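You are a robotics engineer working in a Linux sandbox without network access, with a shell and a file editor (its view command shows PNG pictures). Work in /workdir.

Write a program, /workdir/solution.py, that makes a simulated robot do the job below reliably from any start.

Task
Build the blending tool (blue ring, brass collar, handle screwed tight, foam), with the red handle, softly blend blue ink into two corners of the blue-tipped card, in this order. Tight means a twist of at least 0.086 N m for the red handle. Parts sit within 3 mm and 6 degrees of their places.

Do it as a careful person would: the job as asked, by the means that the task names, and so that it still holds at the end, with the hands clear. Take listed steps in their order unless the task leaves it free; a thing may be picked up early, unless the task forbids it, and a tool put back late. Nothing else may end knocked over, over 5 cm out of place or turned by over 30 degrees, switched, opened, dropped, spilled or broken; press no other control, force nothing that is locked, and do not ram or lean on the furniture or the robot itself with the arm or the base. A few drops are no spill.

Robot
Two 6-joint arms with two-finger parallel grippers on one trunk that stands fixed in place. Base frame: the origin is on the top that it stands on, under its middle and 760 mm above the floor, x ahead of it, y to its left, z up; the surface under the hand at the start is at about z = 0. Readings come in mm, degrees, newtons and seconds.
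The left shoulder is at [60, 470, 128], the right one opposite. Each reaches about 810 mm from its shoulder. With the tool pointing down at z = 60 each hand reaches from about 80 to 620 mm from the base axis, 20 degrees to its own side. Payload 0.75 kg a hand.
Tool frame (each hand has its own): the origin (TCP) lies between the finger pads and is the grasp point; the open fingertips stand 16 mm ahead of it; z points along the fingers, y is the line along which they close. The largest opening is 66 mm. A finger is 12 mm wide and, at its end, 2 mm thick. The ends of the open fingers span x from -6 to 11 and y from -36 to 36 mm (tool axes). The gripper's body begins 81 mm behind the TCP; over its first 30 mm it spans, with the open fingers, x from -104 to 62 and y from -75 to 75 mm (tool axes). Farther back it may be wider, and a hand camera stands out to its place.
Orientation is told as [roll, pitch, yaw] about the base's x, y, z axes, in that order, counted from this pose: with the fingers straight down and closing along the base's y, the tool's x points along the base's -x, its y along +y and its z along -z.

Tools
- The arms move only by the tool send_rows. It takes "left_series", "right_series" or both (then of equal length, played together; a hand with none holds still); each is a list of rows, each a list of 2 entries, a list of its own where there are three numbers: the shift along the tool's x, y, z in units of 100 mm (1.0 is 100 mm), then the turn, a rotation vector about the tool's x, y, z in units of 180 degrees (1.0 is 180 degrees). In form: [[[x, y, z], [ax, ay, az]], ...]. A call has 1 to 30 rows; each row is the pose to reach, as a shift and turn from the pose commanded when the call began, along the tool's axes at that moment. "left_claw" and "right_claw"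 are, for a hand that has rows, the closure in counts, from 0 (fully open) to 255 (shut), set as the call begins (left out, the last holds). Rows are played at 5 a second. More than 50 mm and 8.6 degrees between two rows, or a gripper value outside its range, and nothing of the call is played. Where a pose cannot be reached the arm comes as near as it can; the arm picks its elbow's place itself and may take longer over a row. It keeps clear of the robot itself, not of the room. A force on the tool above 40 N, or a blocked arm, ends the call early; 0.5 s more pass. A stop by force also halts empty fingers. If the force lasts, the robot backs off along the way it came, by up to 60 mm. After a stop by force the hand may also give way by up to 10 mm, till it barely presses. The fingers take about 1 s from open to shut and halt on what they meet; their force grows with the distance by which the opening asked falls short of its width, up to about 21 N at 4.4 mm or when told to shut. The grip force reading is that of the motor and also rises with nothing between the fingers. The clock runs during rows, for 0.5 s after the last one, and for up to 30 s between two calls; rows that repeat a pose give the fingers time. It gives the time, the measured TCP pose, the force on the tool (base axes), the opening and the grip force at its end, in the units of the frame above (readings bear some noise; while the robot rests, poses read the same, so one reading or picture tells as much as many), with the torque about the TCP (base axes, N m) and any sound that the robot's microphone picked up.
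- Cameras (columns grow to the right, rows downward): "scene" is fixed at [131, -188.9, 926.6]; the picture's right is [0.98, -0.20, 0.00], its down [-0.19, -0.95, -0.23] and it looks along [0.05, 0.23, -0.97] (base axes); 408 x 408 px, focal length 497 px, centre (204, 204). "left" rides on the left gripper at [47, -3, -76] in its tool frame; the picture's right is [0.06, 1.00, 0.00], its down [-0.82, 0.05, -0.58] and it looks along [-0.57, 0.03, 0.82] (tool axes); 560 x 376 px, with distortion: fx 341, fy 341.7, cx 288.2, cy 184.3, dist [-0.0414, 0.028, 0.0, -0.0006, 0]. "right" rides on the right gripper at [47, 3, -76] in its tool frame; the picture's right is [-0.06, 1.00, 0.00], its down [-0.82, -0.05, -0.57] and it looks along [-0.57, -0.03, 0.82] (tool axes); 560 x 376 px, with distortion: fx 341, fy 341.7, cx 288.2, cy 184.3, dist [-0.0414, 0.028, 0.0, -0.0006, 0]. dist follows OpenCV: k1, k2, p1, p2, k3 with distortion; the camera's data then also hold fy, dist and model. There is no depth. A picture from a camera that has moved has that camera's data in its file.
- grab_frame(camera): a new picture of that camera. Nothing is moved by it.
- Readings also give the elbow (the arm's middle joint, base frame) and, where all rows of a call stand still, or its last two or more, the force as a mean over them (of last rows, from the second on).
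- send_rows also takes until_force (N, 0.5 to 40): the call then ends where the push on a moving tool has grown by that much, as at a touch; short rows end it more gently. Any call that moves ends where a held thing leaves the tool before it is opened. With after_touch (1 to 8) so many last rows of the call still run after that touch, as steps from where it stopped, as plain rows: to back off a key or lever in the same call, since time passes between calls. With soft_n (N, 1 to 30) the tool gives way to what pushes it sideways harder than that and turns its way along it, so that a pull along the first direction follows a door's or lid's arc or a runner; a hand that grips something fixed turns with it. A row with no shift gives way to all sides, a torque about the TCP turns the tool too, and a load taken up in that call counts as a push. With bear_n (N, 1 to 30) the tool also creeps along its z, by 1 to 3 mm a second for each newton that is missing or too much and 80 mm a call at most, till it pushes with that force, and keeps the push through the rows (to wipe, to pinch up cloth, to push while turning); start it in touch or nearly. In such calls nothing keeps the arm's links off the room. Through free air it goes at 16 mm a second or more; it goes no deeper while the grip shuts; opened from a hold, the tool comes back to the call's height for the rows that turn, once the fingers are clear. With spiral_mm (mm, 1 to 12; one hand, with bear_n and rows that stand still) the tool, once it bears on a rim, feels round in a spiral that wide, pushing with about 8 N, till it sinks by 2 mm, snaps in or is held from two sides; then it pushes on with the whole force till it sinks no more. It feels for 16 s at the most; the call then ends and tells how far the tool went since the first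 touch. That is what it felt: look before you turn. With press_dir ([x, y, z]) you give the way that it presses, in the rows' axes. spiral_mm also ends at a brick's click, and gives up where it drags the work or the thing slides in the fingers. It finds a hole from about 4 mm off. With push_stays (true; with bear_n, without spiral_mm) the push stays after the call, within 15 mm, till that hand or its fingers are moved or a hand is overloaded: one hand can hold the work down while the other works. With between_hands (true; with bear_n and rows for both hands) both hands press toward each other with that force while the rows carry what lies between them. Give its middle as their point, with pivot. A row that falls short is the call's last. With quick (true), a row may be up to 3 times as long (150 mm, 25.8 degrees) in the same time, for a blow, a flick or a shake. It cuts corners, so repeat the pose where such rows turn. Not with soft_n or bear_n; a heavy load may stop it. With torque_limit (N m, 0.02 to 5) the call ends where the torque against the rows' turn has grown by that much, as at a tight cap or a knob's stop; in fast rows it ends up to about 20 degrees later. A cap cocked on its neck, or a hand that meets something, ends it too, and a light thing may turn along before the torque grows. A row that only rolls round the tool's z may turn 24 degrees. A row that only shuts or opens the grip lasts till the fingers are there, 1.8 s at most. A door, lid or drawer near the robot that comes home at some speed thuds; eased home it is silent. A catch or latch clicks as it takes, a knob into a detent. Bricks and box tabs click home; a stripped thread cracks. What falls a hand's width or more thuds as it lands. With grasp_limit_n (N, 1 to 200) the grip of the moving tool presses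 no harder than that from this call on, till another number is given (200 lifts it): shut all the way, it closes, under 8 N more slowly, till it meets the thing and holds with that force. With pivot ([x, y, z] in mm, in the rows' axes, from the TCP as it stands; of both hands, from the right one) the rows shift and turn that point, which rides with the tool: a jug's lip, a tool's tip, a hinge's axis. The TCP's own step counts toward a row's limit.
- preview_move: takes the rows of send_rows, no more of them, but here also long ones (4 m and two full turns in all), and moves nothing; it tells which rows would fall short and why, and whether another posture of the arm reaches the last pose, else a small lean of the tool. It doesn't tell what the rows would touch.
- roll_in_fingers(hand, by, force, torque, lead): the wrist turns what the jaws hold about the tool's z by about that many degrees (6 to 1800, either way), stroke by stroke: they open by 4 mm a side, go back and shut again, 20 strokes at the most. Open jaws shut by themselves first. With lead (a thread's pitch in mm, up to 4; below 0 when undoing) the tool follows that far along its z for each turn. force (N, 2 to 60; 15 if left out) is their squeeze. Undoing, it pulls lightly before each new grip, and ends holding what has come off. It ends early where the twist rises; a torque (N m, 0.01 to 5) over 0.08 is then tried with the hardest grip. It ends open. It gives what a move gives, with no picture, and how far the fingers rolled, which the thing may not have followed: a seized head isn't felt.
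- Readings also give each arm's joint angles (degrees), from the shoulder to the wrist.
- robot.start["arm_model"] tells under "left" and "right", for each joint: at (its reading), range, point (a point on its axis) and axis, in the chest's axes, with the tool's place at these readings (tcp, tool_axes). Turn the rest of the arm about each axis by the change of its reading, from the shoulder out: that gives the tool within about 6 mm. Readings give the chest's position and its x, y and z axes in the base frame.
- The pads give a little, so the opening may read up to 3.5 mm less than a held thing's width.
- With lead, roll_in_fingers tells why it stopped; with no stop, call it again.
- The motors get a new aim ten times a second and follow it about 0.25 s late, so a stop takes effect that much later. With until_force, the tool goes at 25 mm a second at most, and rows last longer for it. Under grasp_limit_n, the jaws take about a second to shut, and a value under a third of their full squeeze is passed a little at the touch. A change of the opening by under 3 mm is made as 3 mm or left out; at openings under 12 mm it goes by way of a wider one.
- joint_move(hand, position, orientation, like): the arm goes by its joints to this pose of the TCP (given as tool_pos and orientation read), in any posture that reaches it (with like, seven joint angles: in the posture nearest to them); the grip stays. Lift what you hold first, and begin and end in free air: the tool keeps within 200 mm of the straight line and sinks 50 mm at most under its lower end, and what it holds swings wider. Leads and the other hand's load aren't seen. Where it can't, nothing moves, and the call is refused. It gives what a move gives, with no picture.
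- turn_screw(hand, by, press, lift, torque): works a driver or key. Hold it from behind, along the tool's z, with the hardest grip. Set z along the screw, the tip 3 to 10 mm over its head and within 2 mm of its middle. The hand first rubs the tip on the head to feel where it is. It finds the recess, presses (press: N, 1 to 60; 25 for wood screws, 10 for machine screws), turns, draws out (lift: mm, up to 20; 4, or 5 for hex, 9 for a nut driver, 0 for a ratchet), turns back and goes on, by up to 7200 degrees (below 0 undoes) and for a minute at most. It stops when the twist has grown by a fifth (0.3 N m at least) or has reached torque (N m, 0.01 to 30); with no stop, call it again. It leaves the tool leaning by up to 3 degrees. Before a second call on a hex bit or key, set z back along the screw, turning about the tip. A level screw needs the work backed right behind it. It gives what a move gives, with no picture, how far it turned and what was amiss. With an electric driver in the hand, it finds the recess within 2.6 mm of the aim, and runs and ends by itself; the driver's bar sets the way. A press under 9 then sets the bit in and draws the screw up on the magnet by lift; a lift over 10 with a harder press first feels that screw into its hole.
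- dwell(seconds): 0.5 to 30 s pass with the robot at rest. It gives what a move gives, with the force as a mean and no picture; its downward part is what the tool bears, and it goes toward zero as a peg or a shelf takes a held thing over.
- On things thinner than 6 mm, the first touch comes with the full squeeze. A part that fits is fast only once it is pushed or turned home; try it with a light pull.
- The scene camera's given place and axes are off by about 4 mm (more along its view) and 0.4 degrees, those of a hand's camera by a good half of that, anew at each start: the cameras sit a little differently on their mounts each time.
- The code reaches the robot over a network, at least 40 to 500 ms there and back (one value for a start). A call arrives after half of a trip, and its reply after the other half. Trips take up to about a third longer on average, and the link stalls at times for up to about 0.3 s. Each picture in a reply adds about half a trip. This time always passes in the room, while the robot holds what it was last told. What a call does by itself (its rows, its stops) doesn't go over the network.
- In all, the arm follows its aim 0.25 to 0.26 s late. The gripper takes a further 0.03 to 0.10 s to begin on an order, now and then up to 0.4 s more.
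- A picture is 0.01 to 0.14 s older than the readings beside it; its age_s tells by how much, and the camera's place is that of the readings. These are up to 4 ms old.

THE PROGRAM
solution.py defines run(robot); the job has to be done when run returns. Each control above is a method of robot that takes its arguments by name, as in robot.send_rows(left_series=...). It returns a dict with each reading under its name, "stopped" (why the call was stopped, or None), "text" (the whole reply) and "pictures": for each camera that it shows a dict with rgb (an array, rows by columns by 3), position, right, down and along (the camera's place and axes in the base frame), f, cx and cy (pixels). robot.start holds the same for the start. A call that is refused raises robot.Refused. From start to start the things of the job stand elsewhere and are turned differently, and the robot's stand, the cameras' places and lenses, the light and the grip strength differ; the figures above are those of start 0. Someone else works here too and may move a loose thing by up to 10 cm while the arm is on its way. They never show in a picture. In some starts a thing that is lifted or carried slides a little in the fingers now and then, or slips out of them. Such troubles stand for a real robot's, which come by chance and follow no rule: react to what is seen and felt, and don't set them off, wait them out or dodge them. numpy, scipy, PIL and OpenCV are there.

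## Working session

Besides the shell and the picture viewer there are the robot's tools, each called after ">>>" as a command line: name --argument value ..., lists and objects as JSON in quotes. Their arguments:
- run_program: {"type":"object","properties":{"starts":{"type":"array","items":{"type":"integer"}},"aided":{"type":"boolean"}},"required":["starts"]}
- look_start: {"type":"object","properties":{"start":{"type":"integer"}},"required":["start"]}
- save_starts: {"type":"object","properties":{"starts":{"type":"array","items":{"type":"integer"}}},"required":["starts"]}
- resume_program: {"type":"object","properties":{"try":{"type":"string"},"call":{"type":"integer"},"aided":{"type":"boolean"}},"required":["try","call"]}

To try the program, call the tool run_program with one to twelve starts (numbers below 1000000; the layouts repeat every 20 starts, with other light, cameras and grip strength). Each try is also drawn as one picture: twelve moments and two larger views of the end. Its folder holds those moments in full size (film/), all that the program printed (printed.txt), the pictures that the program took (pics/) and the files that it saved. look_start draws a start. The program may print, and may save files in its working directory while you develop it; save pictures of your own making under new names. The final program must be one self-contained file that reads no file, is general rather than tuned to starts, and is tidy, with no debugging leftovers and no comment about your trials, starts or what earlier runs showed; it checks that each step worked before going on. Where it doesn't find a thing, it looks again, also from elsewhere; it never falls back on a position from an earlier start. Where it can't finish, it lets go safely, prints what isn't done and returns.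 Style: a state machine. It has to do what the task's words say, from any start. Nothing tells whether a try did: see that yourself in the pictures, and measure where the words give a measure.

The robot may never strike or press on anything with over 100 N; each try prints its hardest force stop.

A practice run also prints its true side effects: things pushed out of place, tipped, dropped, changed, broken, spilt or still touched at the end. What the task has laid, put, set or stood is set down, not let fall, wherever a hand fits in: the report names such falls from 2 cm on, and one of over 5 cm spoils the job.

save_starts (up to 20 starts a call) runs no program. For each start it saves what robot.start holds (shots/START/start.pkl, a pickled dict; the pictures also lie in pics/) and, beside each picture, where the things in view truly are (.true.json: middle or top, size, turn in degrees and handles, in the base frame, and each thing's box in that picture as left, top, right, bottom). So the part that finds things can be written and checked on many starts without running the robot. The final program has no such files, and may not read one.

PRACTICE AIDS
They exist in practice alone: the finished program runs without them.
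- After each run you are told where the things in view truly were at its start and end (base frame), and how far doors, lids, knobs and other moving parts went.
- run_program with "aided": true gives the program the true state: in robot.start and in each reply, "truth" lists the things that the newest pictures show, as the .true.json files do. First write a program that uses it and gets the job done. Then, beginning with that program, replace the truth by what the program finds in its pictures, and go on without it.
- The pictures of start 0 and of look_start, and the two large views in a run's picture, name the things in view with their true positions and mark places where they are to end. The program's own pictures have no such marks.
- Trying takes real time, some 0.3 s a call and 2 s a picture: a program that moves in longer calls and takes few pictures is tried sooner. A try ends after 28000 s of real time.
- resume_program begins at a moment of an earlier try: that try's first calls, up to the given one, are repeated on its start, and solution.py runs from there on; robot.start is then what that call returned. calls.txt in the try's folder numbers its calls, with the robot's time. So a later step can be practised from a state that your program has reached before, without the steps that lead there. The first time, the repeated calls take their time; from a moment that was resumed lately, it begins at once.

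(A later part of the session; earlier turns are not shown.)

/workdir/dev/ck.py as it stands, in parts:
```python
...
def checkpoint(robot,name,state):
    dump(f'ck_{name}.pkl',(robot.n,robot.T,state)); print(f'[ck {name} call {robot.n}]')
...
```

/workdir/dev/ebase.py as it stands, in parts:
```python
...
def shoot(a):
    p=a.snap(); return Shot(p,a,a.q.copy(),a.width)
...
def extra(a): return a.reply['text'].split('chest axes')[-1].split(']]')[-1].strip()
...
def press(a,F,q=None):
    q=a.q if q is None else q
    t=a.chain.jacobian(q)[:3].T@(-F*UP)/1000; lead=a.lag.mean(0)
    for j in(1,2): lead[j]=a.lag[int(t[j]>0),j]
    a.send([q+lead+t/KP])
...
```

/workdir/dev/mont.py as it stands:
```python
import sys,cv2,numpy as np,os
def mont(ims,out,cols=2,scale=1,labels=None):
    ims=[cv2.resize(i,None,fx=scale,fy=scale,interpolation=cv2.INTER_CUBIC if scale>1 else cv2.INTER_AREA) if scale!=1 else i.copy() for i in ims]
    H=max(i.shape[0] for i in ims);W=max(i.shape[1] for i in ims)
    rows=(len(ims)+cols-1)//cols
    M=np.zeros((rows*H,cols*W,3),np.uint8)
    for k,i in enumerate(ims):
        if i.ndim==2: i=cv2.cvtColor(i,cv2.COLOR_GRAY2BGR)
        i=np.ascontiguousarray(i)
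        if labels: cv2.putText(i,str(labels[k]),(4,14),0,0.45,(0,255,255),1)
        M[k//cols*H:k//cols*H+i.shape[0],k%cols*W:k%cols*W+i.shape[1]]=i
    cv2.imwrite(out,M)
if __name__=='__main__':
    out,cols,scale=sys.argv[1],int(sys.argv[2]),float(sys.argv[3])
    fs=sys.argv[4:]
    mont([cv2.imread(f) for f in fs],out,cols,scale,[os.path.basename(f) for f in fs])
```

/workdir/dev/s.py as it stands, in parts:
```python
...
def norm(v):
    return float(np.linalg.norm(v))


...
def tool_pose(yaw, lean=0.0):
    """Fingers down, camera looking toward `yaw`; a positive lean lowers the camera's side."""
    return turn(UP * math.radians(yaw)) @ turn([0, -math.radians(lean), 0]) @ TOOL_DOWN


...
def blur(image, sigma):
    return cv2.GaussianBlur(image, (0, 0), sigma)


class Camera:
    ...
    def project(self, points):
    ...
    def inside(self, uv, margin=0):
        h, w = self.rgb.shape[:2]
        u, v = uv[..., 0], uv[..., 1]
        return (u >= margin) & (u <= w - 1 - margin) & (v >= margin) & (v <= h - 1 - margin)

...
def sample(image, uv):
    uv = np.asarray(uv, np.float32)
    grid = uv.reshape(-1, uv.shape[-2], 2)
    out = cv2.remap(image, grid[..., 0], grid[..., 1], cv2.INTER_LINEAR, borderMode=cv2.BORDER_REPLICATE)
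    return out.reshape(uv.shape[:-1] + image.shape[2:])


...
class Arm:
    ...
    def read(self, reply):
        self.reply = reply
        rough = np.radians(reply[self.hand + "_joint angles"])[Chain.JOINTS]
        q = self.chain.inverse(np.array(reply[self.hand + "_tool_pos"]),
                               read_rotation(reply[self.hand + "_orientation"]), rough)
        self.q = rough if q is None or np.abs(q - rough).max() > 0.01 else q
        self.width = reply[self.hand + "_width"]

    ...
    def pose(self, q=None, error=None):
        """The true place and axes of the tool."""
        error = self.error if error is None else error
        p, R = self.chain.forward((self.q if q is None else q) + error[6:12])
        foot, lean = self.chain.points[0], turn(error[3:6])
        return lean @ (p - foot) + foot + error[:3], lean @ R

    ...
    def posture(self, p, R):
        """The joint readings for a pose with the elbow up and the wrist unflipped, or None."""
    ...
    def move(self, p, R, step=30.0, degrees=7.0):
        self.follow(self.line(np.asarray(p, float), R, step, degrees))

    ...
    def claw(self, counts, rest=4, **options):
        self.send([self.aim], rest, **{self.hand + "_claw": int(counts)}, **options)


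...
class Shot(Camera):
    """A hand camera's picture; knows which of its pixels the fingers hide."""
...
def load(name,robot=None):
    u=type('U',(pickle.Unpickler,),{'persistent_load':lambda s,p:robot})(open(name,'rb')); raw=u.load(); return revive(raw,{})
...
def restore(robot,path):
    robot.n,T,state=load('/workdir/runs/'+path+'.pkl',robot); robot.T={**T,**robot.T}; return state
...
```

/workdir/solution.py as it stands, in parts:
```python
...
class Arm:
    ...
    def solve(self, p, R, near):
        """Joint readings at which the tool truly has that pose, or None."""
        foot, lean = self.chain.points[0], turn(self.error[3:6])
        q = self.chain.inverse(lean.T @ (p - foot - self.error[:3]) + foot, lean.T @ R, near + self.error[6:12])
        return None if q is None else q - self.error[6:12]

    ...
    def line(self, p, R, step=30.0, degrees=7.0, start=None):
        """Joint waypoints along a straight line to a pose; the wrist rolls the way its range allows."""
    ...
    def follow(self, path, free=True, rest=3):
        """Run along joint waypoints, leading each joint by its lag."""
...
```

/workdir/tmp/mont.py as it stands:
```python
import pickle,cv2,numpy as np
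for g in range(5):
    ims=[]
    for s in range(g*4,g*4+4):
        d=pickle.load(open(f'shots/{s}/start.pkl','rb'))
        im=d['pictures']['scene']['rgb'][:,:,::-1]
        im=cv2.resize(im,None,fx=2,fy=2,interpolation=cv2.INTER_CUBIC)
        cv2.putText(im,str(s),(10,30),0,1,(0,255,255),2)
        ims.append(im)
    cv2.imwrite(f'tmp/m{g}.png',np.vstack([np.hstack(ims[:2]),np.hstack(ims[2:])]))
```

```bash
cd /workdir
cat > dev/e14.py <<'EOF'
def tq(a): return np.round(a.reply[a.hand+'_ft_force'],1)
def card(robot): return robot.T['white card with a blue corner']['own_corners']
def circles(robot,L,r,n,F,per=10):
    rows=[[[r*(math.cos(2*math.pi*k/per)-1)/100,r*math.sin(2*math.pi*k/per)/100,0],[0,0,0]] for k in range(1,31)]
    for k in range(n):
        L.read(robot.send_rows(left_series=rows,bear_n=F)); print(L.pose()[0],tq(L),extra(L),L.reply['stopped'])
def main(robot):
    L,R,cal,loc=restore(robot,'021_start0/ck_inked'); Q=tool_pose(0)
    c=np.array([359+4,230+8,1.])+[-6,-6,0]; p=c-Q@loc
    L.move(p+[0,0,50],Q); L.move(p+[0,0,2],Q,step=10); print(L.pose()[0],p,tq(L))
    L.read(robot.send_rows(left_series=[[[0,0,0],[0,0,0]]]*10,bear_n=3)); print(L.pose()[0],tq(L),extra(L),L.reply['stopped'])
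    circles(robot,L,7,3,3)
    L.read(robot.send_rows(left_series=[[[0,0,-.2],[0,0,0]],[[0,0,-.4],[0,0,0]]])); print(L.pose()[0])
    L.aim=L.q+L.lag.mean(0)
    L.move([345,190,110],Q); shoot(L); print(card(robot))
    L.move([330,380,200],Q); robot.grab_frame(camera='scene')
    R.move([310,40,110],tool_pose(90,-50)); shoot(R);R.move([310,80,110],tool_pose(-90,50)) if R.posture(np.array([310,80,110.]),tool_pose(-90,50)) is not None else None; shoot(R)
EOF
cat src/*.py dev/ck.py dev/ebase.py dev/e14.py > solution.py; cd dev; python -c "
from s import *
n,T,(L,R,cal,spot)=load('../runs/020_start0/ck_stood.pkl')
for p in ([310,40,110],[310,80,110],[310,120,90],[300,160,60],[300,130,15]):
  for yl in ((90,-50),(-90,50),(-90,-50),(-90,-65),(-110,-60),(90,50),(90,30)):
    Q=tool_pose(*yl); q=R.posture(np.array(p,float),Q); print(p,yl,Q[:,2],Q@[-.57,0,.82],None if q is None else np.degrees(q))
"
```

```text
[310, 40, 110] (90, -50) [-0.   -0.77 -0.64] [-0.   -0.26 -0.96] None
[310, 40, 110] (-90, 50) [ 0.   -0.77 -0.64] [ 0.   -0.99 -0.09] None
[310, 40, 110] (-90, -50) [-0.    0.77 -0.64] [-0.    0.26 -0.96] [ 54.37  22.36  95.97  58.53  34.61 101.41]
[310, 40, 110] (-90, -65) [-0.    0.91 -0.42] [-0.    0.5  -0.86] [ 52.12  23.41 104.3   99.44  37.96  60.68]
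[310, 40, 110] (-110, -60) [ 0.3   0.81 -0.5 ] [ 0.15  0.4  -0.9 ] [ 60.56  18.91 108.08 127.12  14.11  48.28]
[310, 40, 110] (90, 50) [ 0.    0.77 -0.64] [ 0.    0.99 -0.09] [ 54.38  22.37  95.9   58.28  34.65 -78.34]
[310, 40, 110] (90, 30) [ 0.    0.5  -0.87] [ 0.    0.9  -0.43] [ 58.09  26.9   79.14  19.66  52.39 -40.66]
[310, 80, 110] (90, -50) [-0.   -0.77 -0.64] [-0.   -0.26 -0.96] None
[310, 80, 110] (-90, 50) [ 0.   -0.77 -0.64] [ 0.   -0.99 -0.09] None
[310, 80, 110] (-90, -50) [-0.    0.77 -0.64] [-0.    0.26 -0.96] [ 57.26  27.93  86.56  52.4   34.55 110.18]
[310, 80, 110] (-90, -65) [-0.    0.91 -0.42] [-0.    0.5  -0.86] [55.33 28.24 95.73 96.44 34.81 66.58]
[310, 80, 110] (-110, -60) [ 0.3   0.81 -0.5 ] [ 0.15  0.4  -0.9 ] [ 63.22  24.25  99.03 117.26  10.25  59.85]
[310, 80, 110] (90, 50) [ 0.    0.77 -0.64] [ 0.    0.99 -0.09] [ 57.27  27.95  86.49  52.15  34.61 -69.58]
[310, 80, 110] (90, 30) [ 0.    0.5  -0.87] [ 0.    0.9  -0.43] [ 60.48  33.94  67.13  17.18  56.27 -35.72]
[310, 120, 90] (90, -50) [-0.   -0.77 -0.64] [-0.   -0.26 -0.96] None
[310, 120, 90] (-90, 50) [ 0.   -0.77 -0.64] [ 0.   -0.99 -0.09] None
[310, 120, 90] (-90, -50) [-0.    0.77 -0.64] [-0.    0.26 -0.96] [ 59.79  35.7   77.01  48.82  33.83 115.6 ]
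[310, 120, 90] (-90, -65) [-0.    0.91 -0.42] [-0.    0.5  -0.86] [58.11 35.6  86.74 95.79 32.31 69.15]
[310, 120, 90] (-110, -60) [ 0.3   0.81 -0.5 ] [ 0.15  0.4  -0.9 ] None
[310, 120, 90] (90, 50) [ 0.    0.77 -0.64] [ 0.    0.99 -0.09] [ 59.79  35.71  76.93  48.57  33.91 -64.16]
[310, 120, 90] (90, 30) [ 0.    0.5  -0.87] [ 0.    0.9  -0.43] [ 62.59  43.26  54.28  15.39  59.01 -31.98]
[300, 160, 60] (90, -50) [-0.   -0.77 -0.64] [-0.   -0.26 -0.96] None
[300, 160, 60] (-90, 50) [ 0.   -0.77 -0.64] [ 0.   -0.99 -0.09] None
[300, 160, 60] (-90, -50) [-0.    0.77 -0.64] [-0.    0.26 -0.96] [ 62.95  44.09  67.55  45.38  32.36 121.01]
[300, 160, 60] (-90, -65) [-0.    0.91 -0.42] [-0.    0.5  -0.86] [61.53 43.66 77.84 96.82 29.35 70.08]
[300, 160, 60] (-110, -60) [ 0.3   0.81 -0.5 ] [ 0.15  0.4  -0.9 ] None
[300, 160, 60] (90, 50) [ 0.    0.77 -0.64] [ 0.    0.99 -0.09] [ 62.95  44.11  67.46  45.13  32.45 -58.74]
[300, 160, 60] (90, 30) [ 0.    0.5  -0.87] [ 0.    0.9  -0.43] [ 65.34  54.28  39.17  13.34  62.19 -27.55]
[300, 130, 15] (90, -50) [-0.   -0.77 -0.64] [-0.   -0.26 -0.96] None
[300, 130, 15] (-90, 50) [ 0.   -0.77 -0.64] [ 0.   -0.99 -0.09] None
[300, 130, 15] (-90, -50) [-0.    0.77 -0.64] [-0.    0.26 -0.96] [ 61.42  43.47  78.45  62.83  27.6  100.66]
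[300, 130, 15] (-90, -65) [-0.    0.91 -0.42] [-0.    0.5  -0.86] [ 59.84  44.85  86.16 112.04  33.3   51.65]
[300, 130, 15] (-110, -60) [ 0.3   0.81 -0.5 ] [ 0.15  0.4  -0.9 ] [ 67.22  41.32  89.52 163.25  14.53  15.8 ]
[300, 130, 15] (90, 50) [ 0.    0.77 -0.64] [ 0.    0.99 -0.09] [ 61.43  43.47  78.38  62.49  27.63 -79.  ]
[300, 130, 15] (90, 30) [ 0.    0.5  -0.87] [ 0.    0.9  -0.43] [ 64.07  48.76  58.61  17.04  49.2  -34.05]
```

```bash
cd /workdir; python - <<'EOF'
s=open('dev/e14.py').read().splitlines()
s[-1]="    R.move([310,40,150],tool_pose(-90,-50)); R.move([300,190,70],tool_pose(-90,-45)); shoot(R)"
open('dev/e14.py','w').write('\n'.join(s)+'\n')
EOF
sed -i 's/R.move(\[300,190,70\],tool_pose(-90,-45))/R.move([300,190,100],tool_pose(-90,-45))/' dev/e14.py
cat src/*.py dev/ck.py dev/ebase.py dev/e14.py > solution.py
```

```text
(no output)
```

>>> resume_program --try "021_start0" --call 445 --aided true

```text
start 0: the program ran to its end; ended at 738 s after 14 calls; force stops 0; side effects: kit collar is still touched; picture: runs/022_start0/film.png
truly, at the start (base frame, mm): wooden head middle [345.0, -118.0, 22.0], turned -4.0 degrees; blue ring middle [258.0, -61.0, 4.0], turned 131.0 degrees; brass collar middle [419.0, -17.0, 4.0], turned -79.0 degrees; fresh foam disc middle [260.0, -131.0, 12.0], turned -83.0 degrees; red handle middle [184.0, -60.0, 9.0], turned 156.0 degrees; white card with a blue corner middle [289.0, 177.0, 1.0], its own corners [[220.0, 231.0, 0.0], [219.0, 123.0, 0.0], [359.0, 122.0, 0.0], [359.0, 230.0, 0.0]], 100% lying open; blue foam pad middle [342.0, 99.0, 19.0], turned -84.0 degrees; blending tool for blue ink middle [303.0, 94.0, 13.0], turned -84.0 degrees; black ink pad lid middle [504.0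, 35.0, 12.0], turned -106.0 degrees; black ink pad middle [504.0, 35.0, 8.0], turned -106.0 degrees; teal ink pad lid middle [500.0, 160.0, 12.0], turned -87.0 degrees; rubber stamp middle [505.0, -100.0, 12.0], turned -76.0 degrees; teal ink pad middle [500.0, 160.0, 8.0], turned -87.0 degrees; heat tool switch middle [355.0, -386.0, 55.0], turned to -12.0 degrees (shut -12.0, open 12.0); blending parts board middle [238.0, -161.0, 9.0], turned 97.0 degrees; craft heat tool middle [296.0, -385.0, 25.0], turned -90.0 degrees
truly, at the end (base frame, mm): wooden head middle [320.0, 373.0, 174.0], turned 72.0 degrees; blue ring middle [320.0, 373.0, 175.0], turned -149.0 degrees; brass collar middle [319.0, 373.0, 183.0], turned -2.0 degrees; red handle middle [317.0, 374.0, 215.0], turned -145.0 degrees; white card with a blue corner middle [298.0, 174.0, 1.0], its own corners [[228.0, 228.0, 0.0], [228.0, 120.0, 0.0], [368.0, 120.0, 0.0], [368.0, 228.0, 0.0]], 100% lying open; blending tool for blue ink middle [303.0, 94.0, 13.0], turned -84.0 degrees; blue foam pad middle [342.0, 99.0, 19.0], turned -84.0 degrees; blue ink pad middle [263.0, 322.0, 8.0], turned -44.0 degrees; blue ink pad lid middle [343.0, 385.0, 7.0], turned -49.0 degrees; teal ink pad lid middle [500.0, 160.0, 12.0], turned -87.0 degrees; teal ink pad middle [500.0, 160.0, 8.0], turned -87.0 degrees; yellow ink pad lid middle [504.0, 282.0, 12.0], turned -97.0 degrees; yellow ink pad middle [504.0, 282.0, 8.0], turned -97.0 degrees; red ink pad lid middle [500.0, 405.0, 12.0], turned -79.0 degrees; black ink pad lid middle [504.0, 35.0, 12.0], turned -106.0 degrees; red ink pad middle [500.0, 405.0, 8.0], turned -79.0 degrees
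truly, parts that move: heat tool switch turns from -12 (shut) to 12 (open) degrees: -12 at the start, -12 to -12 on the way, -12 at the end; rubber roller turns from 0 (shut) to 360 (open) degrees: 1.8 at the start, 1.8 to 1.8 on the way, 1.8 at the end
[356.07 230.88  63.39] [357.28 231.63  60.54] [ 0.5 -0.7  4.2]
[356.14 230.65  57.49] [ 0.3 -0.7  3.9]  None
[363.29 230.33  57.76] [11.5 -8.7  9.6]  None
[362.77 230.83  57.96] [11.7 -7.   9.9]  None
[362.28 229.83  57.16] [11.4 -5.9 10.6]  None
[352.19 234.03  80.16]
[[228.0, 228.0, 0.0], [228.0, 120.0, 0.0], [368.0, 120.0, 0.0], [368.0, 228.0, 0.0]]
```

```bash
cd /workdir; python dev/mont.py tmp/b.png 2 1 $(ls runs/022_start0/pics/*.png | tail -3)
```

```text
(no output)
```

View /workdir/tmp/b.png

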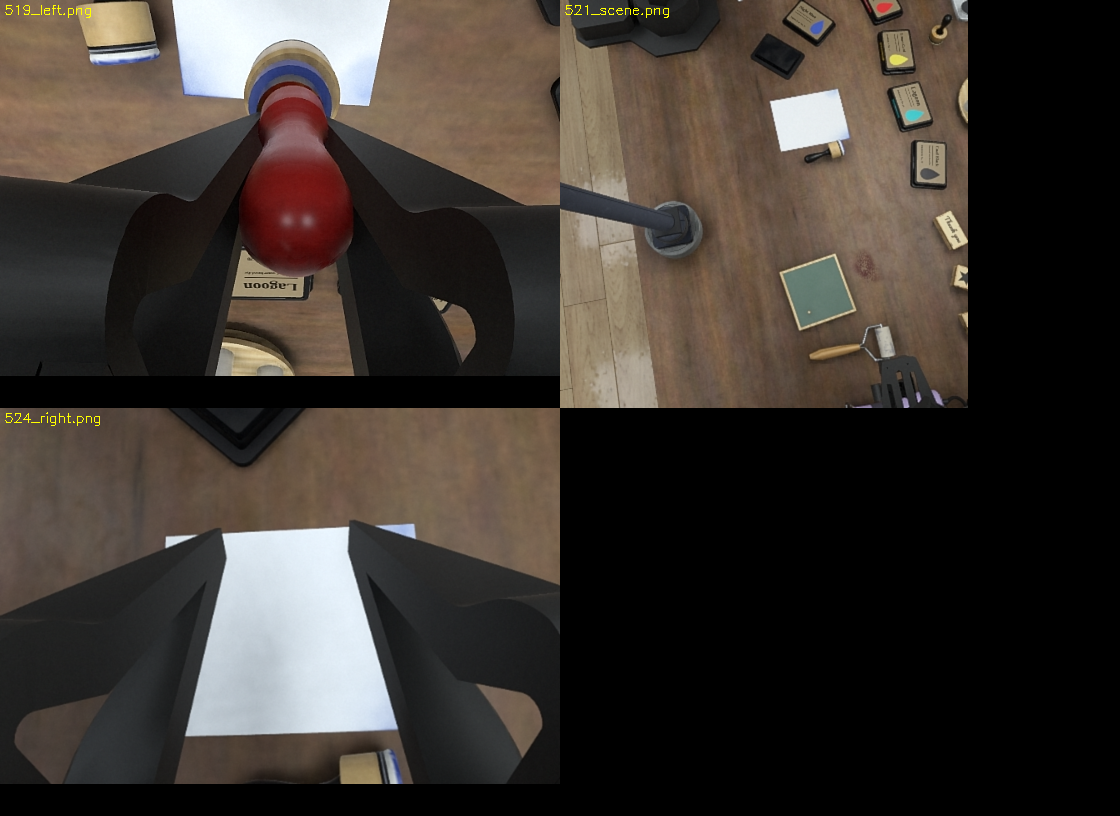

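```bash
cd /workdir
cat > tmp/card.py <<'EOF'
import sys; sys.path.insert(0,'/workdir/dev')
from s import *
def shots_of(run,ck):
    n,T,st=load(ck); A=dict(left=st[0],right=st[1]); out=[]
    for name,kw,o in load(f'/workdir/runs/{run}/log.pkl'):
        if 'left_tool_pos' in o:
            for a in A.values(): a.read(o)
        if name=='grab_frame' and kw['camera'] in A:
            a=A[kw['camera']]; p=o['pictures'][kw['camera']]; out.append(Shot(p,a,a.q.copy(),a.width))
    return out
def rect(s,x0=205,y0=110,w=185,h=145,k=2):
    ys,xs=np.mgrid[:h*k,:w*k]/k
    P=np.stack([x0+xs,y0+h-ys,1+0*xs],-1); uv=s.project(P)
    return sample(s.image,uv)*s.inside(uv)[...,None]
def ink(im): return np.log((im[...,2]+1)/(im[...,0]+1))
def heat(im):
    d=blur(ink(im),2); w=im.min(-1)>120; base=np.median(d[w]) if w.any() else 0
    h=cv2.applyColorMap(np.clip((d-base)*500,0,255).astype(np.uint8),cv2.COLORMAP_JET); h[im[...,2]<140]=0; return h
if __name__=='__main__':
    a=shots_of('020_start0','/workdir/runs/020_start0/ck_stood.pkl')[-2]; b=shots_of('022_start0','/workdir/runs/020_start0/ck_stood.pkl')
    R=[rect(s) for s in [a]+b]
    cv2.imwrite('/workdir/tmp/b.png',np.vstack([np.hstack([r[...,::-1].astype(np.uint8) for r in R]),np.hstack([heat(r) for r in R])]))
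    r=R[0]
    for d in range(0,50,3): print(d,r[int((255-131-d*.707)*2),int((362-205-d*.707)*2)])
EOF
python tmp/card.py
```

```text
0 [104.78  94.73  99.8 ]
3 [144.3  164.07 212.99]
6 [165.83 183.67 220.86]
9 [168.86 186.45 222.11]
12 [175.21 191.13 224.34]
15 [184.99 200.13 227.91]
18 [190.71 204.56 230.41]
21 [196.64 209.52 230.23]
24 [203.64 216.33 234.04]
27 [208.29 220.86 234.94]
30 [208.23 219.81 232.53]
33 [208.69 218.53 231.62]
36 [208.22 219.42 229.86]
39 [212.27 222.59 230.63]
42 [214.59 224.08 231.2 ]
45 [217.25 227.11 234.41]
48 [218.08 227.83 234.39]
```

View /workdir/tmp/b.png

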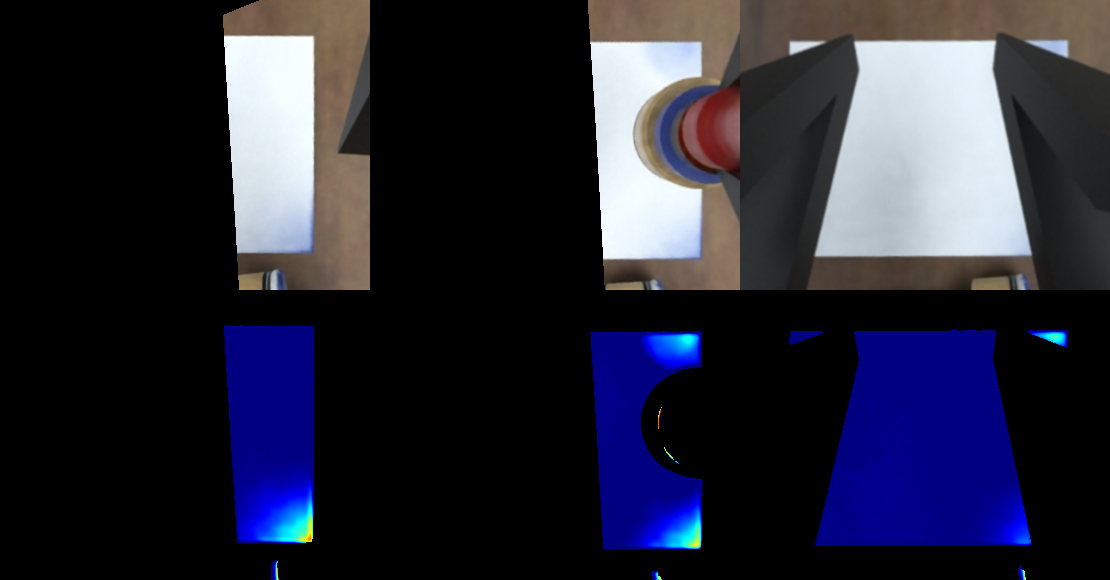

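```bash
cd /workdir; cat > dev/e15.py <<'EOF'
def tq(a): return np.round(a.reply[a.hand+'_ft_force'],1)
def card(robot): return robot.T['white card with a blue corner']['own_corners']
def circles(robot,L,r,n,F,per=10):
    rows=[[[r*(math.cos(2*math.pi*k/per)-1)/100,r*math.sin(2*math.pi*k/per)/100,0],[0,0,0]] for k in range(1,31)]
    for k in range(n):
        L.read(robot.send_rows(left_series=rows,bear_n=F)); print(L.pose()[0],tq(L),extra(L),L.reply['stopped'])
def rub(robot,L,loc,c,r,n,F,Q):
    p=c-Q@loc
    L.move(p+[0,0,30],Q); L.move(p+[0,0,1],Q,step=10); print('at',L.pose()[0],p,tq(L))
    L.read(robot.send_rows(left_series=[[[0,0,0],[0,0,0]]]*8,bear_n=F)); print(L.pose()[0],tq(L),extra(L),L.reply['stopped'])
    circles(robot,L,r,n,F)
    L.read(robot.send_rows(left_series=[[[0,0,-.2],[0,0,0]],[[0,0,-.4],[0,0,0]],[[0,0,-.4],[0,0,0]]])); print(L.pose()[0])
    L.aim=L.q+L.lag.mean(0); L.aim[1:3]=L.q[1:3]+L.lag[0,1:3]
def main(robot):
    L,R,cal,loc=restore(robot,'021_start0/ck_inked'); Q=tool_pose(90)
    L.move([300,330,150],Q)
    H=tool_pose(80,30); h=np.array([279,163,19.]); R.move([280,-50,160],H); R.move(h+[0,0,60],H); shoot(R); R.move(h+[0,0,4],H,step=15); R.move(h+[0,0,-3],H,step=3); press(R,8); print('hold',R.pose()[0],tq(R))
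    rub(robot,L,loc,np.array([220+4+6,231+8-6,1.]),7,3,3,Q); shoot(L); print(card(robot))
    rub(robot,L,loc,np.array([294,231+8-6,1.]),0,3,3,Q); shoot(L); print(card(robot))
    rub(robot,L,loc,np.array([359+4-6,231+8-6,1.]),7,3,3,Q); shoot(L); print(card(robot),R.pose()[0])
    L.move([330,400,200],Q); R.move(h+[0,-20,90],H); robot.grab_frame(camera='scene')
    R.move([290,60,150],tool_pose(-90,-40)); R.claw(255); R.move([290,110,110],tool_pose(-90,-45)); shoot(R); R.move([290,160,70],tool_pose(-90,-35)); shoot(R)
EOF
cat src/*.py dev/ck.py dev/ebase.py dev/e15.py > solution.py; cd dev; python -c "
from s import *
n,T,(L,R,cal,spot)=load('../runs/020_start0/ck_stood.pkl')
for p,yl in (([279,163,79],(80,30)),([279,143,109],(80,30)),([290,60,150],(-90,-40)),([290,110,110],(-90,-45)),([290,160,70],(-90,-35)),([279,200,19],(72,30)),([279,200,19],(72,38))):
    Q=tool_pose(*yl); q=R.posture(np.array(p,float),Q); print(p,yl,None if q is None else np.degrees(q))
"
```

```text
[279, 163, 79] (80, 30) [ 69.02  49.74  44.16   5.94  59.2  -11.81]
[279, 143, 109] (80, 30) [ 68.22  43.17  50.68   6.39  59.35 -12.74]
[290, 60, 150] (-90, -40) [ 59.59  22.36  82.55  28.22  45.62 134.98]
[290, 110, 110] (-90, -45) [ 61.86  31.65  77.43  35.61  37.7  129.46]
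[290, 160, 70] (-90, -35) [ 65.62  48.3   50.51  17.53  52.62 148.99]
[279, 200, 19] (72, 30) None
[279, 200, 19] (72, 38) [71.67 56.86 44.94 -0.01 42.59  0.58]
```

>>> resume_program --try "021_start0" --call 445 --aided true

```text
start 0: the program crashed; ended at 743 s after 17 calls; force stops 1, the hardest at 44 N; side effects: kit collar is still touched; card is still touched; picture: runs/023_start0/film.png
truly, at the start (base frame, mm): wooden head middle [345.0, -118.0, 22.0], turned -4.0 degrees; blue ring middle [258.0, -61.0, 4.0], turned 131.0 degrees; brass collar middle [419.0, -17.0, 4.0], turned -79.0 degrees; fresh foam disc middle [260.0, -131.0, 12.0], turned -83.0 degrees; red handle middle [184.0, -60.0, 9.0], turned 156.0 degrees; white card with a blue corner middle [289.0, 177.0, 1.0], its own corners [[220.0, 231.0, 0.0], [219.0, 123.0, 0.0], [359.0, 122.0, 0.0], [359.0, 230.0, 0.0]], 100% lying open; blue foam pad middle [342.0, 99.0, 19.0], turned -84.0 degrees; blending tool for blue ink middle [303.0, 94.0, 13.0], turned -84.0 degrees; black ink pad lid middle [504.0, 35.0, 12.0], turned -106.0 degrees; black ink pad middle [504.0, 35.0, 8.0], turned -106.0 degrees; teal ink pad lid middle [500.0, 160.0, 12.0], turned -87.0 degrees; rubber stamp middle [505.0, -100.0, 12.0], turned -76.0 degrees; teal ink pad middle [500.0, 160.0, 8.0], turned -87.0 degrees; heat tool switch middle [355.0, -386.0, 55.0], turned to -12.0 degrees (shut -12.0, open 12.0); blending parts board middle [238.0, -161.0, 9.0], turned 97.0 degrees; craft heat tool middle [296.0, -385.0, 25.0], turned -90.0 degrees
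truly, at the end (base frame, mm): wooden head middle [280.0, 210.0, 43.0], turned 165.0 degrees; blue ring middle [281.0, 210.0, 44.0], turned -56.0 degrees; brass collar middle [281.0, 210.0, 52.0], turned 91.0 degrees; fresh foam disc middle [278.0, 214.0, 18.0], turned 0.0 degrees; red handle middle [280.0, 210.0, 84.0], turned -56.0 degrees; white card with a blue corner middle [313.0, 167.0, 0.0], its own corners [[245.0, 222.0, 0.0], [242.0, 114.0, 0.0], [382.0, 111.0, 0.0], [384.0, 219.0, 0.0]], 100% lying open; blending tool for blue ink middle [303.0, 94.0, 13.0], turned -84.0 degrees; blue foam pad middle [342.0, 99.0, 19.0], turned -84.0 degrees; blue ink pad middle [263.0, 322.0, 8.0], turned -44.0 degrees; blue ink pad lid middle [343.0, 385.0, 7.0], turned -49.0 degrees; teal ink pad lid middle [500.0, 160.0, 12.0], turned -87.0 degrees; teal ink pad middle [500.0, 160.0, 8.0], turned -87.0 degrees; black ink pad lid middle [504.0, 35.0, 12.0], turned -106.0 degrees; black ink pad middle [504.0, 35.0, 8.0], turned -106.0 degrees; yellow ink pad lid middle [504.0, 282.0, 12.0], turned -97.0 degrees; yellow ink pad middle [504.0, 282.0, 8.0], turned -97.0 degrees
truly, parts that move: heat tool switch turns from -12 (shut) to 12 (open) degrees: -12 at the start, -12 to -12 on the way, -12 at the end; rubber roller turns from 0 (shut) to 360 (open) degrees: 1.8 at the start, 1.8 to 1.8 on the way, 1.8 at the end
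hold [280.22 164.04  18.47] [ 2.6  7.9 12.7]
at [229.74 233.48  62.5 ] [230.37 233.28  60.54] [ 0.4 -1.9  3.9]
[229.95 232.75  57.3 ] [-1.1  1.  11.4]  None
[232.59 237.73  57.8 ] [ 0.2  7.8 10.2]  None
[232.7  237.53  57.8 ] [0.1 6.9 9. ]  None
[232.5  237.53  57.8 ] [0.4 7.1 8.4]  None
[227.34 237.28  85.38]
[[220.0, 232.0, 0.0], [219.0, 124.0, 0.0], [359.0, 123.0, 0.0], [360.0, 231.0, 0.0]]
Traceback (most recent call last):
  File "solution.py", line 787, in run
    try: main(robot)
         ~~~~^^^^^^^
  File "solution.py", line 889, in main
    rub(robot,L,loc,np.array([294,231+8-6,1.]),0,3,3,Q); shoot(L); print(card(robot))
    ~~~^^^^^^^^^^^^^^^^^^^^^^^^^^^^^^^^^^^^^^^^^^^^^^^^
  File "solution.py", line 879, in rub
    L.move(p+[0,0,30],Q); L.move(p+[0,0,1],Q,step=10); print('at',L.pose()[0],p,tq(L))
                          ~~~~~~^^^^^^^^^^^^^^^^^^^^^
  File "solution.py", line 308, in move
    self.follow(self.line(np.asarray(p, float), R, step, degrees))
    ~~~~~~~~~~~^^^^^^^^^^^^^^^^^^^^^^^^^^^^^^^^^^^^^^^^^^^^^^^^^^^
  File "solution.py", line 295, in follow
    self.send(aims, rest)
    ~~~~~~~~~^^^^^^^^^^^^
  File "solution.py", line 283, in send
    raise Trouble(f"the {self.hand} hand was stopped: {self.reply['stopped']}")
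<run_path>.Trouble: the left hand was stopped: stopped in row 6 (left hand): the force on the tool passed its limit at 44 N (the readings are from after the stop) (hand on the other arm); the commanded pose is now the measured one
```

```bash
cd /workdir
python dev/mont.py tmp/b.png 2 1 $(ls runs/023_start0/pics/*.png | tail -2)
```

```text
(no output)
```

View /workdir/tmp/b.png

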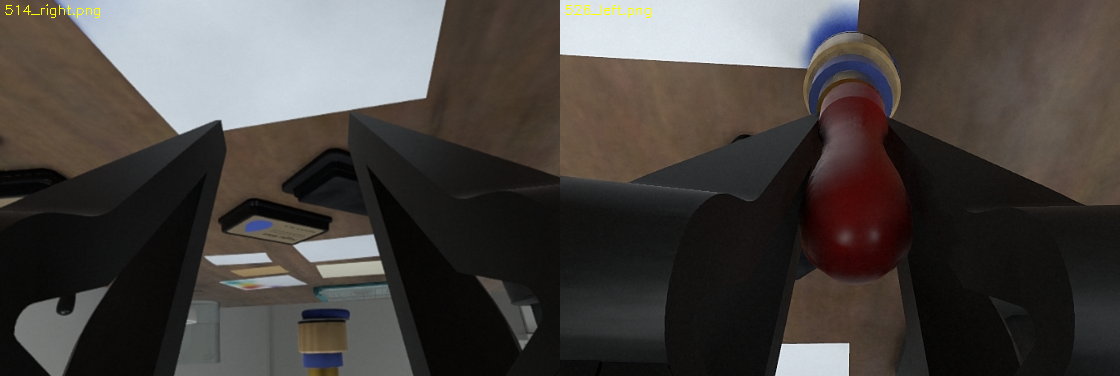

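```bash
cd /workdir
cat > src/25_body.py <<'EOF'


# ---------------------------------------------------------------- the room that a hand takes up

def hand_boxes(width):
    """The hand as boxes in its tool frame: lowest and highest x, y, z of each."""
    w = width / 2
    boxes = [((-38, -77, -112), (28, 77, -75)), ((28, -22, -112), (64, 22, -70)),
             ((-120, -30, -145), (-38, 30, -92)), ((-38, -38, -215), (38, 38, -112))]
    for z0, z1, x0, x1, thick in ((8, 16, -5, 10, 4), (-8, 8, -12, 13, 11), (-24, -8, -19, 17, 20),
                                  (-40, -24, -26, 20, 28), (-75, -40, -36, 26, 40)):
        boxes += [((x0, w, z0), (x1, w + thick, z1)), ((x0, -w - thick, z0), (x1, -w, z1))]
    return np.array(boxes, float)


def hand_points(width, pitch=12.0):
    """Points all over the boxes of the hand."""
    points = []
    for low, high in hand_boxes(width):
        ticks = [np.linspace(a, b, 1 + math.ceil((b - a) / pitch)) for a, b in zip(low, high)]
        grid = np.stack(np.meshgrid(*ticks), -1).reshape(-1, 3)
        points.append(grid[((grid == low) | (grid == high)).any(1)])
    return np.concatenate(points)


def hand_gap(pose, width, other_pose, other_width):
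    """The distance between two hands."""
    (p, R), (other_p, other_R) = pose, other_pose
    points = ((p + hand_points(width) @ R.T - other_p) @ other_R)[:, None]
    boxes = hand_boxes(other_width)
    return float(np.linalg.norm(np.maximum(np.maximum(boxes[:, 0] - points, points - boxes[:, 1]), 0), axis=-1).min())
EOF
cat src/*.py dev/ck.py dev/ebase.py dev/viz.py > dev/s.py; cd dev; python -c "
from s import *
n,T,(L,R,cal,spot)=load('../runs/020_start0/ck_stood.pkl')
print(len(hand_points(66)))
H=(np.array([280,164,18.5]),tool_pose(80,30))
print([hand_gap((np.array(p),tool_pose(90)),17,H,66) for p in ([230,233,58.],[294,233,88.],[294,233,75.])])
for h,yl in (([279,150,18],(-105,-32)),([279,145,18],(-90,-32)),([279,145,18],(75,32))):
  Q=tool_pose(*yl); h=np.array(h,float); q=R.posture(h,Q); print(yl,None if q is None else np.degrees(q),(h+hand_points(66)@Q.T)[hand_points(66)[:,2]<-60,2].min())
  for c in ([226,237,58.],[361,236,58.],[226,133,58.]):
    print(c,[(y,round(hand_gap((np.array(c),tool_pose(y)),17,(h,Q),66))) for y in range(-180,180,45)])
"
```

```text
1404
[0.0, 0.0, 0.0]
(-105, -32) None 32.430113138406604
[226, 237, 58.0] [(-180, 5), (-135, 4), (-90, 0), (-45, 3), (0, 2), (45, 3), (90, 15), (135, 13)]
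[361, 236, 58.0] [(-180, 23), (-135, 4), (-90, 26), (-45, 24), (0, 32), (45, 33), (90, 40), (135, 24)]
[226, 133, 58.0] [(-180, 0), (-135, 0), (-90, 0), (-45, 0), (0, 0), (45, 0), (90, 0), (135, 0)]
(-90, -32) [ 66.43  48.55  59.11  17.46  46.49 147.62] 32.4301131384066
[226, 237, 58.0] [(-180, 10), (-135, 7), (-90, 3), (-45, 3), (0, 10), (45, 12), (90, 20), (135, 21)]
[361, 236, 58.0] [(-180, 24), (-135, 3), (-90, 16), (-45, 25), (0, 33), (45, 35), (90, 42), (135, 25)]
[226, 133, 58.0] [(-180, 0), (-135, 0), (-90, 0), (-45, 0), (0, 0), (45, 0), (90, 0), (135, 0)]
(75, 32) [69.23 46.9  62.2   4.55 41.6  -7.73] 43.44853382002471
[226, 237, 58.0] [(-180, 0), (-135, 0), (-90, 0), (-45, 0), (0, 0), (45, 0), (90, 1), (135, 0)]
[361, 236, 58.0] [(-180, 2), (-135, 0), (-90, 0), (-45, 0), (0, 12), (45, 1), (90, 9), (135, 0)]
[226, 133, 58.0] [(-180, 0), (-135, 0), (-90, 0), (-45, 0), (0, 0), (45, 0), (90, 0), (135, 0)]
```

```bash
cd /workdir; cat > dev/e16.py <<'EOF'
def tq(a): return np.round(a.reply[a.hand+'_ft_force'],1)
def card(robot): return robot.T['white card with a blue corner']['own_corners']
def resync(L): L.aim=L.q+L.lag.mean(0); L.aim[1:3]=L.q[1:3]+L.lag[0,1:3]
def rub(robot,L,loc,c,r,F,Q,per=24):
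    p=c-Q@loc+Q@[r,0,0]
    L.move(p+[0,0,25],Q); L.move(p+[0,0,0],Q,step=10); z0=L.pose()[0][2]
    L.read(robot.send_rows(left_series=[[[0,0,0],[0,0,0]]]*6,bear_n=F)); print('z',round(z0,1),L.pose()[0]-p,tq(L),end=' ')
    rows=[[[r*(math.cos(2*math.pi*k/per)-1)/100,r*math.sin(2*math.pi*k/per)/100,0],[0,0,0]] for k in range(1,per+1)]
    L.read(robot.send_rows(left_series=rows,bear_n=F)); print(L.pose()[0]-p,tq(L),L.reply['stopped'],end=' ')
    L.read(robot.send_rows(left_series=[[[0,0,-.15],[0,0,0]],[[0,0,-.3],[0,0,0]],[[0,0,-.3],[0,0,0]]])); print(L.pose()[0]-p); resync(L)
def own(robot,L,loc,c,r,depth,Q,per=24):
    p=c-Q@loc; way=lambda k:p+Q@[r*math.cos(2*math.pi*k/per),r*math.sin(2*math.pi*k/per),0]-[0,0,depth]
    L.move(way(0)+[0,0,25],Q); L.move(way(0)+[0,0,4],Q,step=10); L.follow(L.line(way(0),Q,2),free=False); print(L.pose()[0]-way(0),tq(L),end=' ')
    for k0 in range(0,per,6):
        L.follow([L.solve(way(k),Q,L.q) for k in range(k0+1,k0+7)],free=False,rest=0); print(L.pose()[0]-way(k0+6),tq(L),end=' ')
    L.move(way(0)+[0,0,25],Q); print()
def main(robot):
    L,R,cal,loc=restore(robot,'021_start0/ck_lheld'); Q=tool_pose(0)
    pad=np.array([267+4,321+8,15.])-Q@loc
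    L.move(pad+[0,0,40],Q); L.move(pad+[0,0,4],Q,step=10)
    for dz in (2,0,-2): L.follow(L.line(pad+[0,0,dz],Q,2),free=False); print(dz,L.pose()[0]-pad,tq(L))
    L.move(pad+[0,0,40],Q); Q=tool_pose(90); L.move([365,300,130],Q)
    H=tool_pose(-90,-32); h=np.array([258,150,18.]); R.move([280,-50,160],H); R.move(h+[0,0,60],H); R.move(h+[0,0,4],H,step=15); R.move(h+[0,0,-3],H,step=3); press(R,8); print('hold',R.pose()[0],tq(R))
    checkpoint(robot,'hold',(L,R,cal,loc))
    c=np.array([359+4-1,230+8-1,1.])
    for k in range(3):
        rub(robot,L,loc,c,10,1,Q); L.move([352,272,95],Q); shoot(L)
    print(card(robot)); L.move([365,330,130],Q); R.move(h+[0,0,25],H); h=np.array([322,155,18.]);  R.move(h+[0,0,25],H); R.move(h+[0,0,4],H,step=15); R.move(h+[0,0,-3],H,step=3); press(R,8); print('hold',R.pose()[0],tq(R))
    c=np.array([220+4+1,231+8-1,1.]); L.move([225,300,120],Q)
    for depth in (1,2.5,4):
        own(robot,L,loc,c,10,depth,Q); L.move([232,272,95],Q); shoot(L)
    print(card(robot))
EOF
cat src/*.py dev/ck.py dev/ebase.py dev/e16.py > solution.py
```

```text
(no output)
```

>>> resume_program --try "021_start0" --call 401 --aided true

```text
start 0: the program ran to its end; ended at 754 s after 70 calls; force stops 0; side effects: kit collar is still touched; card is still touched; picture: runs/024_start0/film.png
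truly, at the start (base frame, mm): wooden head middle [345.0, -118.0, 22.0], turned -4.0 degrees; blue ring middle [258.0, -61.0, 4.0], turned 131.0 degrees; brass collar middle [419.0, -17.0, 4.0], turned -79.0 degrees; fresh foam disc middle [260.0, -131.0, 12.0], turned -83.0 degrees; red handle middle [184.0, -60.0, 9.0], turned 156.0 degrees; white card with a blue corner middle [289.0, 177.0, 1.0], its own corners [[220.0, 231.0, 0.0], [219.0, 123.0, 0.0], [359.0, 122.0, 0.0], [359.0, 230.0, 0.0]], 100% lying open; blue foam pad middle [342.0, 99.0, 19.0], turned -84.0 degrees; blending tool for blue ink middle [303.0, 94.0, 13.0], turned -84.0 degrees; black ink pad lid middle [504.0, 35.0, 12.0], turned -106.0 degrees; black ink pad middle [504.0, 35.0, 8.0], turned -106.0 degrees; teal ink pad lid middle [500.0, 160.0, 12.0], turned -87.0 degrees; rubber stamp middle [505.0, -100.0, 12.0], turned -76.0 degrees; teal ink pad middle [500.0, 160.0, 8.0], turned -87.0 degrees; heat tool switch middle [355.0, -386.0, 55.0], turned to -12.0 degrees (shut -12.0, open 12.0); blending parts board middle [238.0, -161.0, 9.0], turned 97.0 degrees; craft heat tool middle [296.0, -385.0, 25.0], turned -90.0 degrees
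truly, at the end (base frame, mm): wooden head middle [226.0, 263.0, 66.0], turned 156.0 degrees; blue ring middle [227.0, 262.0, 67.0], turned -66.0 degrees; red handle middle [227.0, 246.0, 104.0], turned -47.0 degrees; white card with a blue corner middle [283.0, 174.0, 0.0], its own corners [[206.0, 218.0, 0.0], [221.0, 111.0, 0.0], [360.0, 130.0, 0.0], [345.0, 237.0, 0.0]], 100% lying open; blending tool for blue ink middle [303.0, 94.0, 13.0], turned -84.0 degrees; blue foam pad middle [342.0, 99.0, 19.0], turned -84.0 degrees; blue ink pad middle [267.0, 321.0, 8.0], turned -44.0 degrees; teal ink pad lid middle [500.0, 160.0, 12.0], turned -87.0 degrees; teal ink pad middle [500.0, 160.0, 8.0], turned -87.0 degrees; blue ink pad lid middle [343.0, 385.0, 7.0], turned -49.0 degrees; black ink pad lid middle [504.0, 35.0, 12.0], turned -106.0 degrees; black ink pad middle [504.0, 35.0, 8.0], turned -106.0 degrees; yellow ink pad lid middle [504.0, 282.0, 12.0], turned -97.0 degrees; yellow ink pad middle [504.0, 282.0, 8.0], turned -97.0 degrees; blank white card middle [275.0, 525.0, 1.0], its own corners [[203.0, 575.0, 0.0], [208.0, 467.0, 0.0], [348.0, 475.0, 0.0], [342.0, 583.0, 0.0]], 100% lying open; rubber stamp middle [505.0, -100.0, 12.0], turned -76.0 degrees
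truly, parts that move: heat tool switch turns from -12 (shut) to 12 (open) degrees: -12 at the start, -12 to -12 on the way, -12 at the end; rubber roller turns from 0 (shut) to 360 (open) degrees: 1.8 at the start, 1.8 to 1.8 on the way, 1.8 at the end
2 [ 0.25 -0.1   3.26] [-6.8  4.5 -0.6]
0 [ 1.08 -0.36  1.36] [ 1.9  0.1 11.1]
-2 [ 1.71 -0.93  0.86] [ 0.2  0.4 14.4]
hold [258.86 149.31  15.08] [-3.6 -5.9  9.4]
[ck hold call 413]
z 59.8 [-0.11 -1.11 -0.76] [1.3 0.3 5.2] [ 1.49 -0.19 -2.27] [ 4.7 -1.9  7.6] None [-4.57  1.49 11.9 ]
z 61.1 [ 0.1  -0.5  -1.46] [ 0.8 -0.8  4.3] [ 3.81  2.41 -3.05] [ 4.8 -0.4  8.8] None [-4.03  2.32  8.71]
z 60.7 [-1.14  1.35 -1.24] [ 0.1 -0.7  4.1] [ 5.85  7.2  -2.87] [ 8.7  0.1 10.3] None [-3.47  5.57  8.72]
[[208.0, 222.0, 0.0], [223.0, 115.0, 0.0], [361.0, 135.0, 0.0], [346.0, 242.0, 0.0]]
hold [320.55 155.57  15.2 ] [ 7.1 15.5 13.2]
[-1.98  0.11  0.9 ] [ 1.  -0.6  3.7] [-0.89 -2.33  2.21] [ 3.7 -8.8 -1. ] [-1.94 -0.49  1.01] [-4.2  5.5 -1.1] [-0.7   0.63 -0.08] [-3.7  6.5 -0.6] [ 0.   -0.07  2.17] [ 5.2 -8.  -1.4] 
[-1.15  0.43  0.3 ] [-0.2  0.   4.4] [-1.05 -1.12  1.02] [ 5.  -8.2 -1.9] [-3.19 -0.28 -0.07] [-5.6  6.1 -0.5] [-2.42  1.85  0.61] [-7.3  9.3  4.1] [ 0.76 -0.87  1.98] [ 6.4 -7.3 -0.2] 
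[-1.23 -1.24  3.17] [-2.2 -0.6 13.2] [ 1.08 -1.04  3.14] [ 4.3 -9.3  1. ] [-1.36 -1.56  2.21] [-7.4  5.5  4.6] [-1.38 -0.48  2.64] [-6.7  8.7  7.5] [3.48 0.44 2.89] [ 7.2 -6.1  2.5] 
[[206.0, 218.0, 0.0], [221.0, 111.0, 0.0], [360.0, 130.0, 0.0], [345.0, 237.0, 0.0]]
```

```bash
cd /workdir
python dev/mont.py tmp/b.png 3 0.7 $(ls runs/024_start0/pics/*.png | tail -6)
```

```text
(no output)
```

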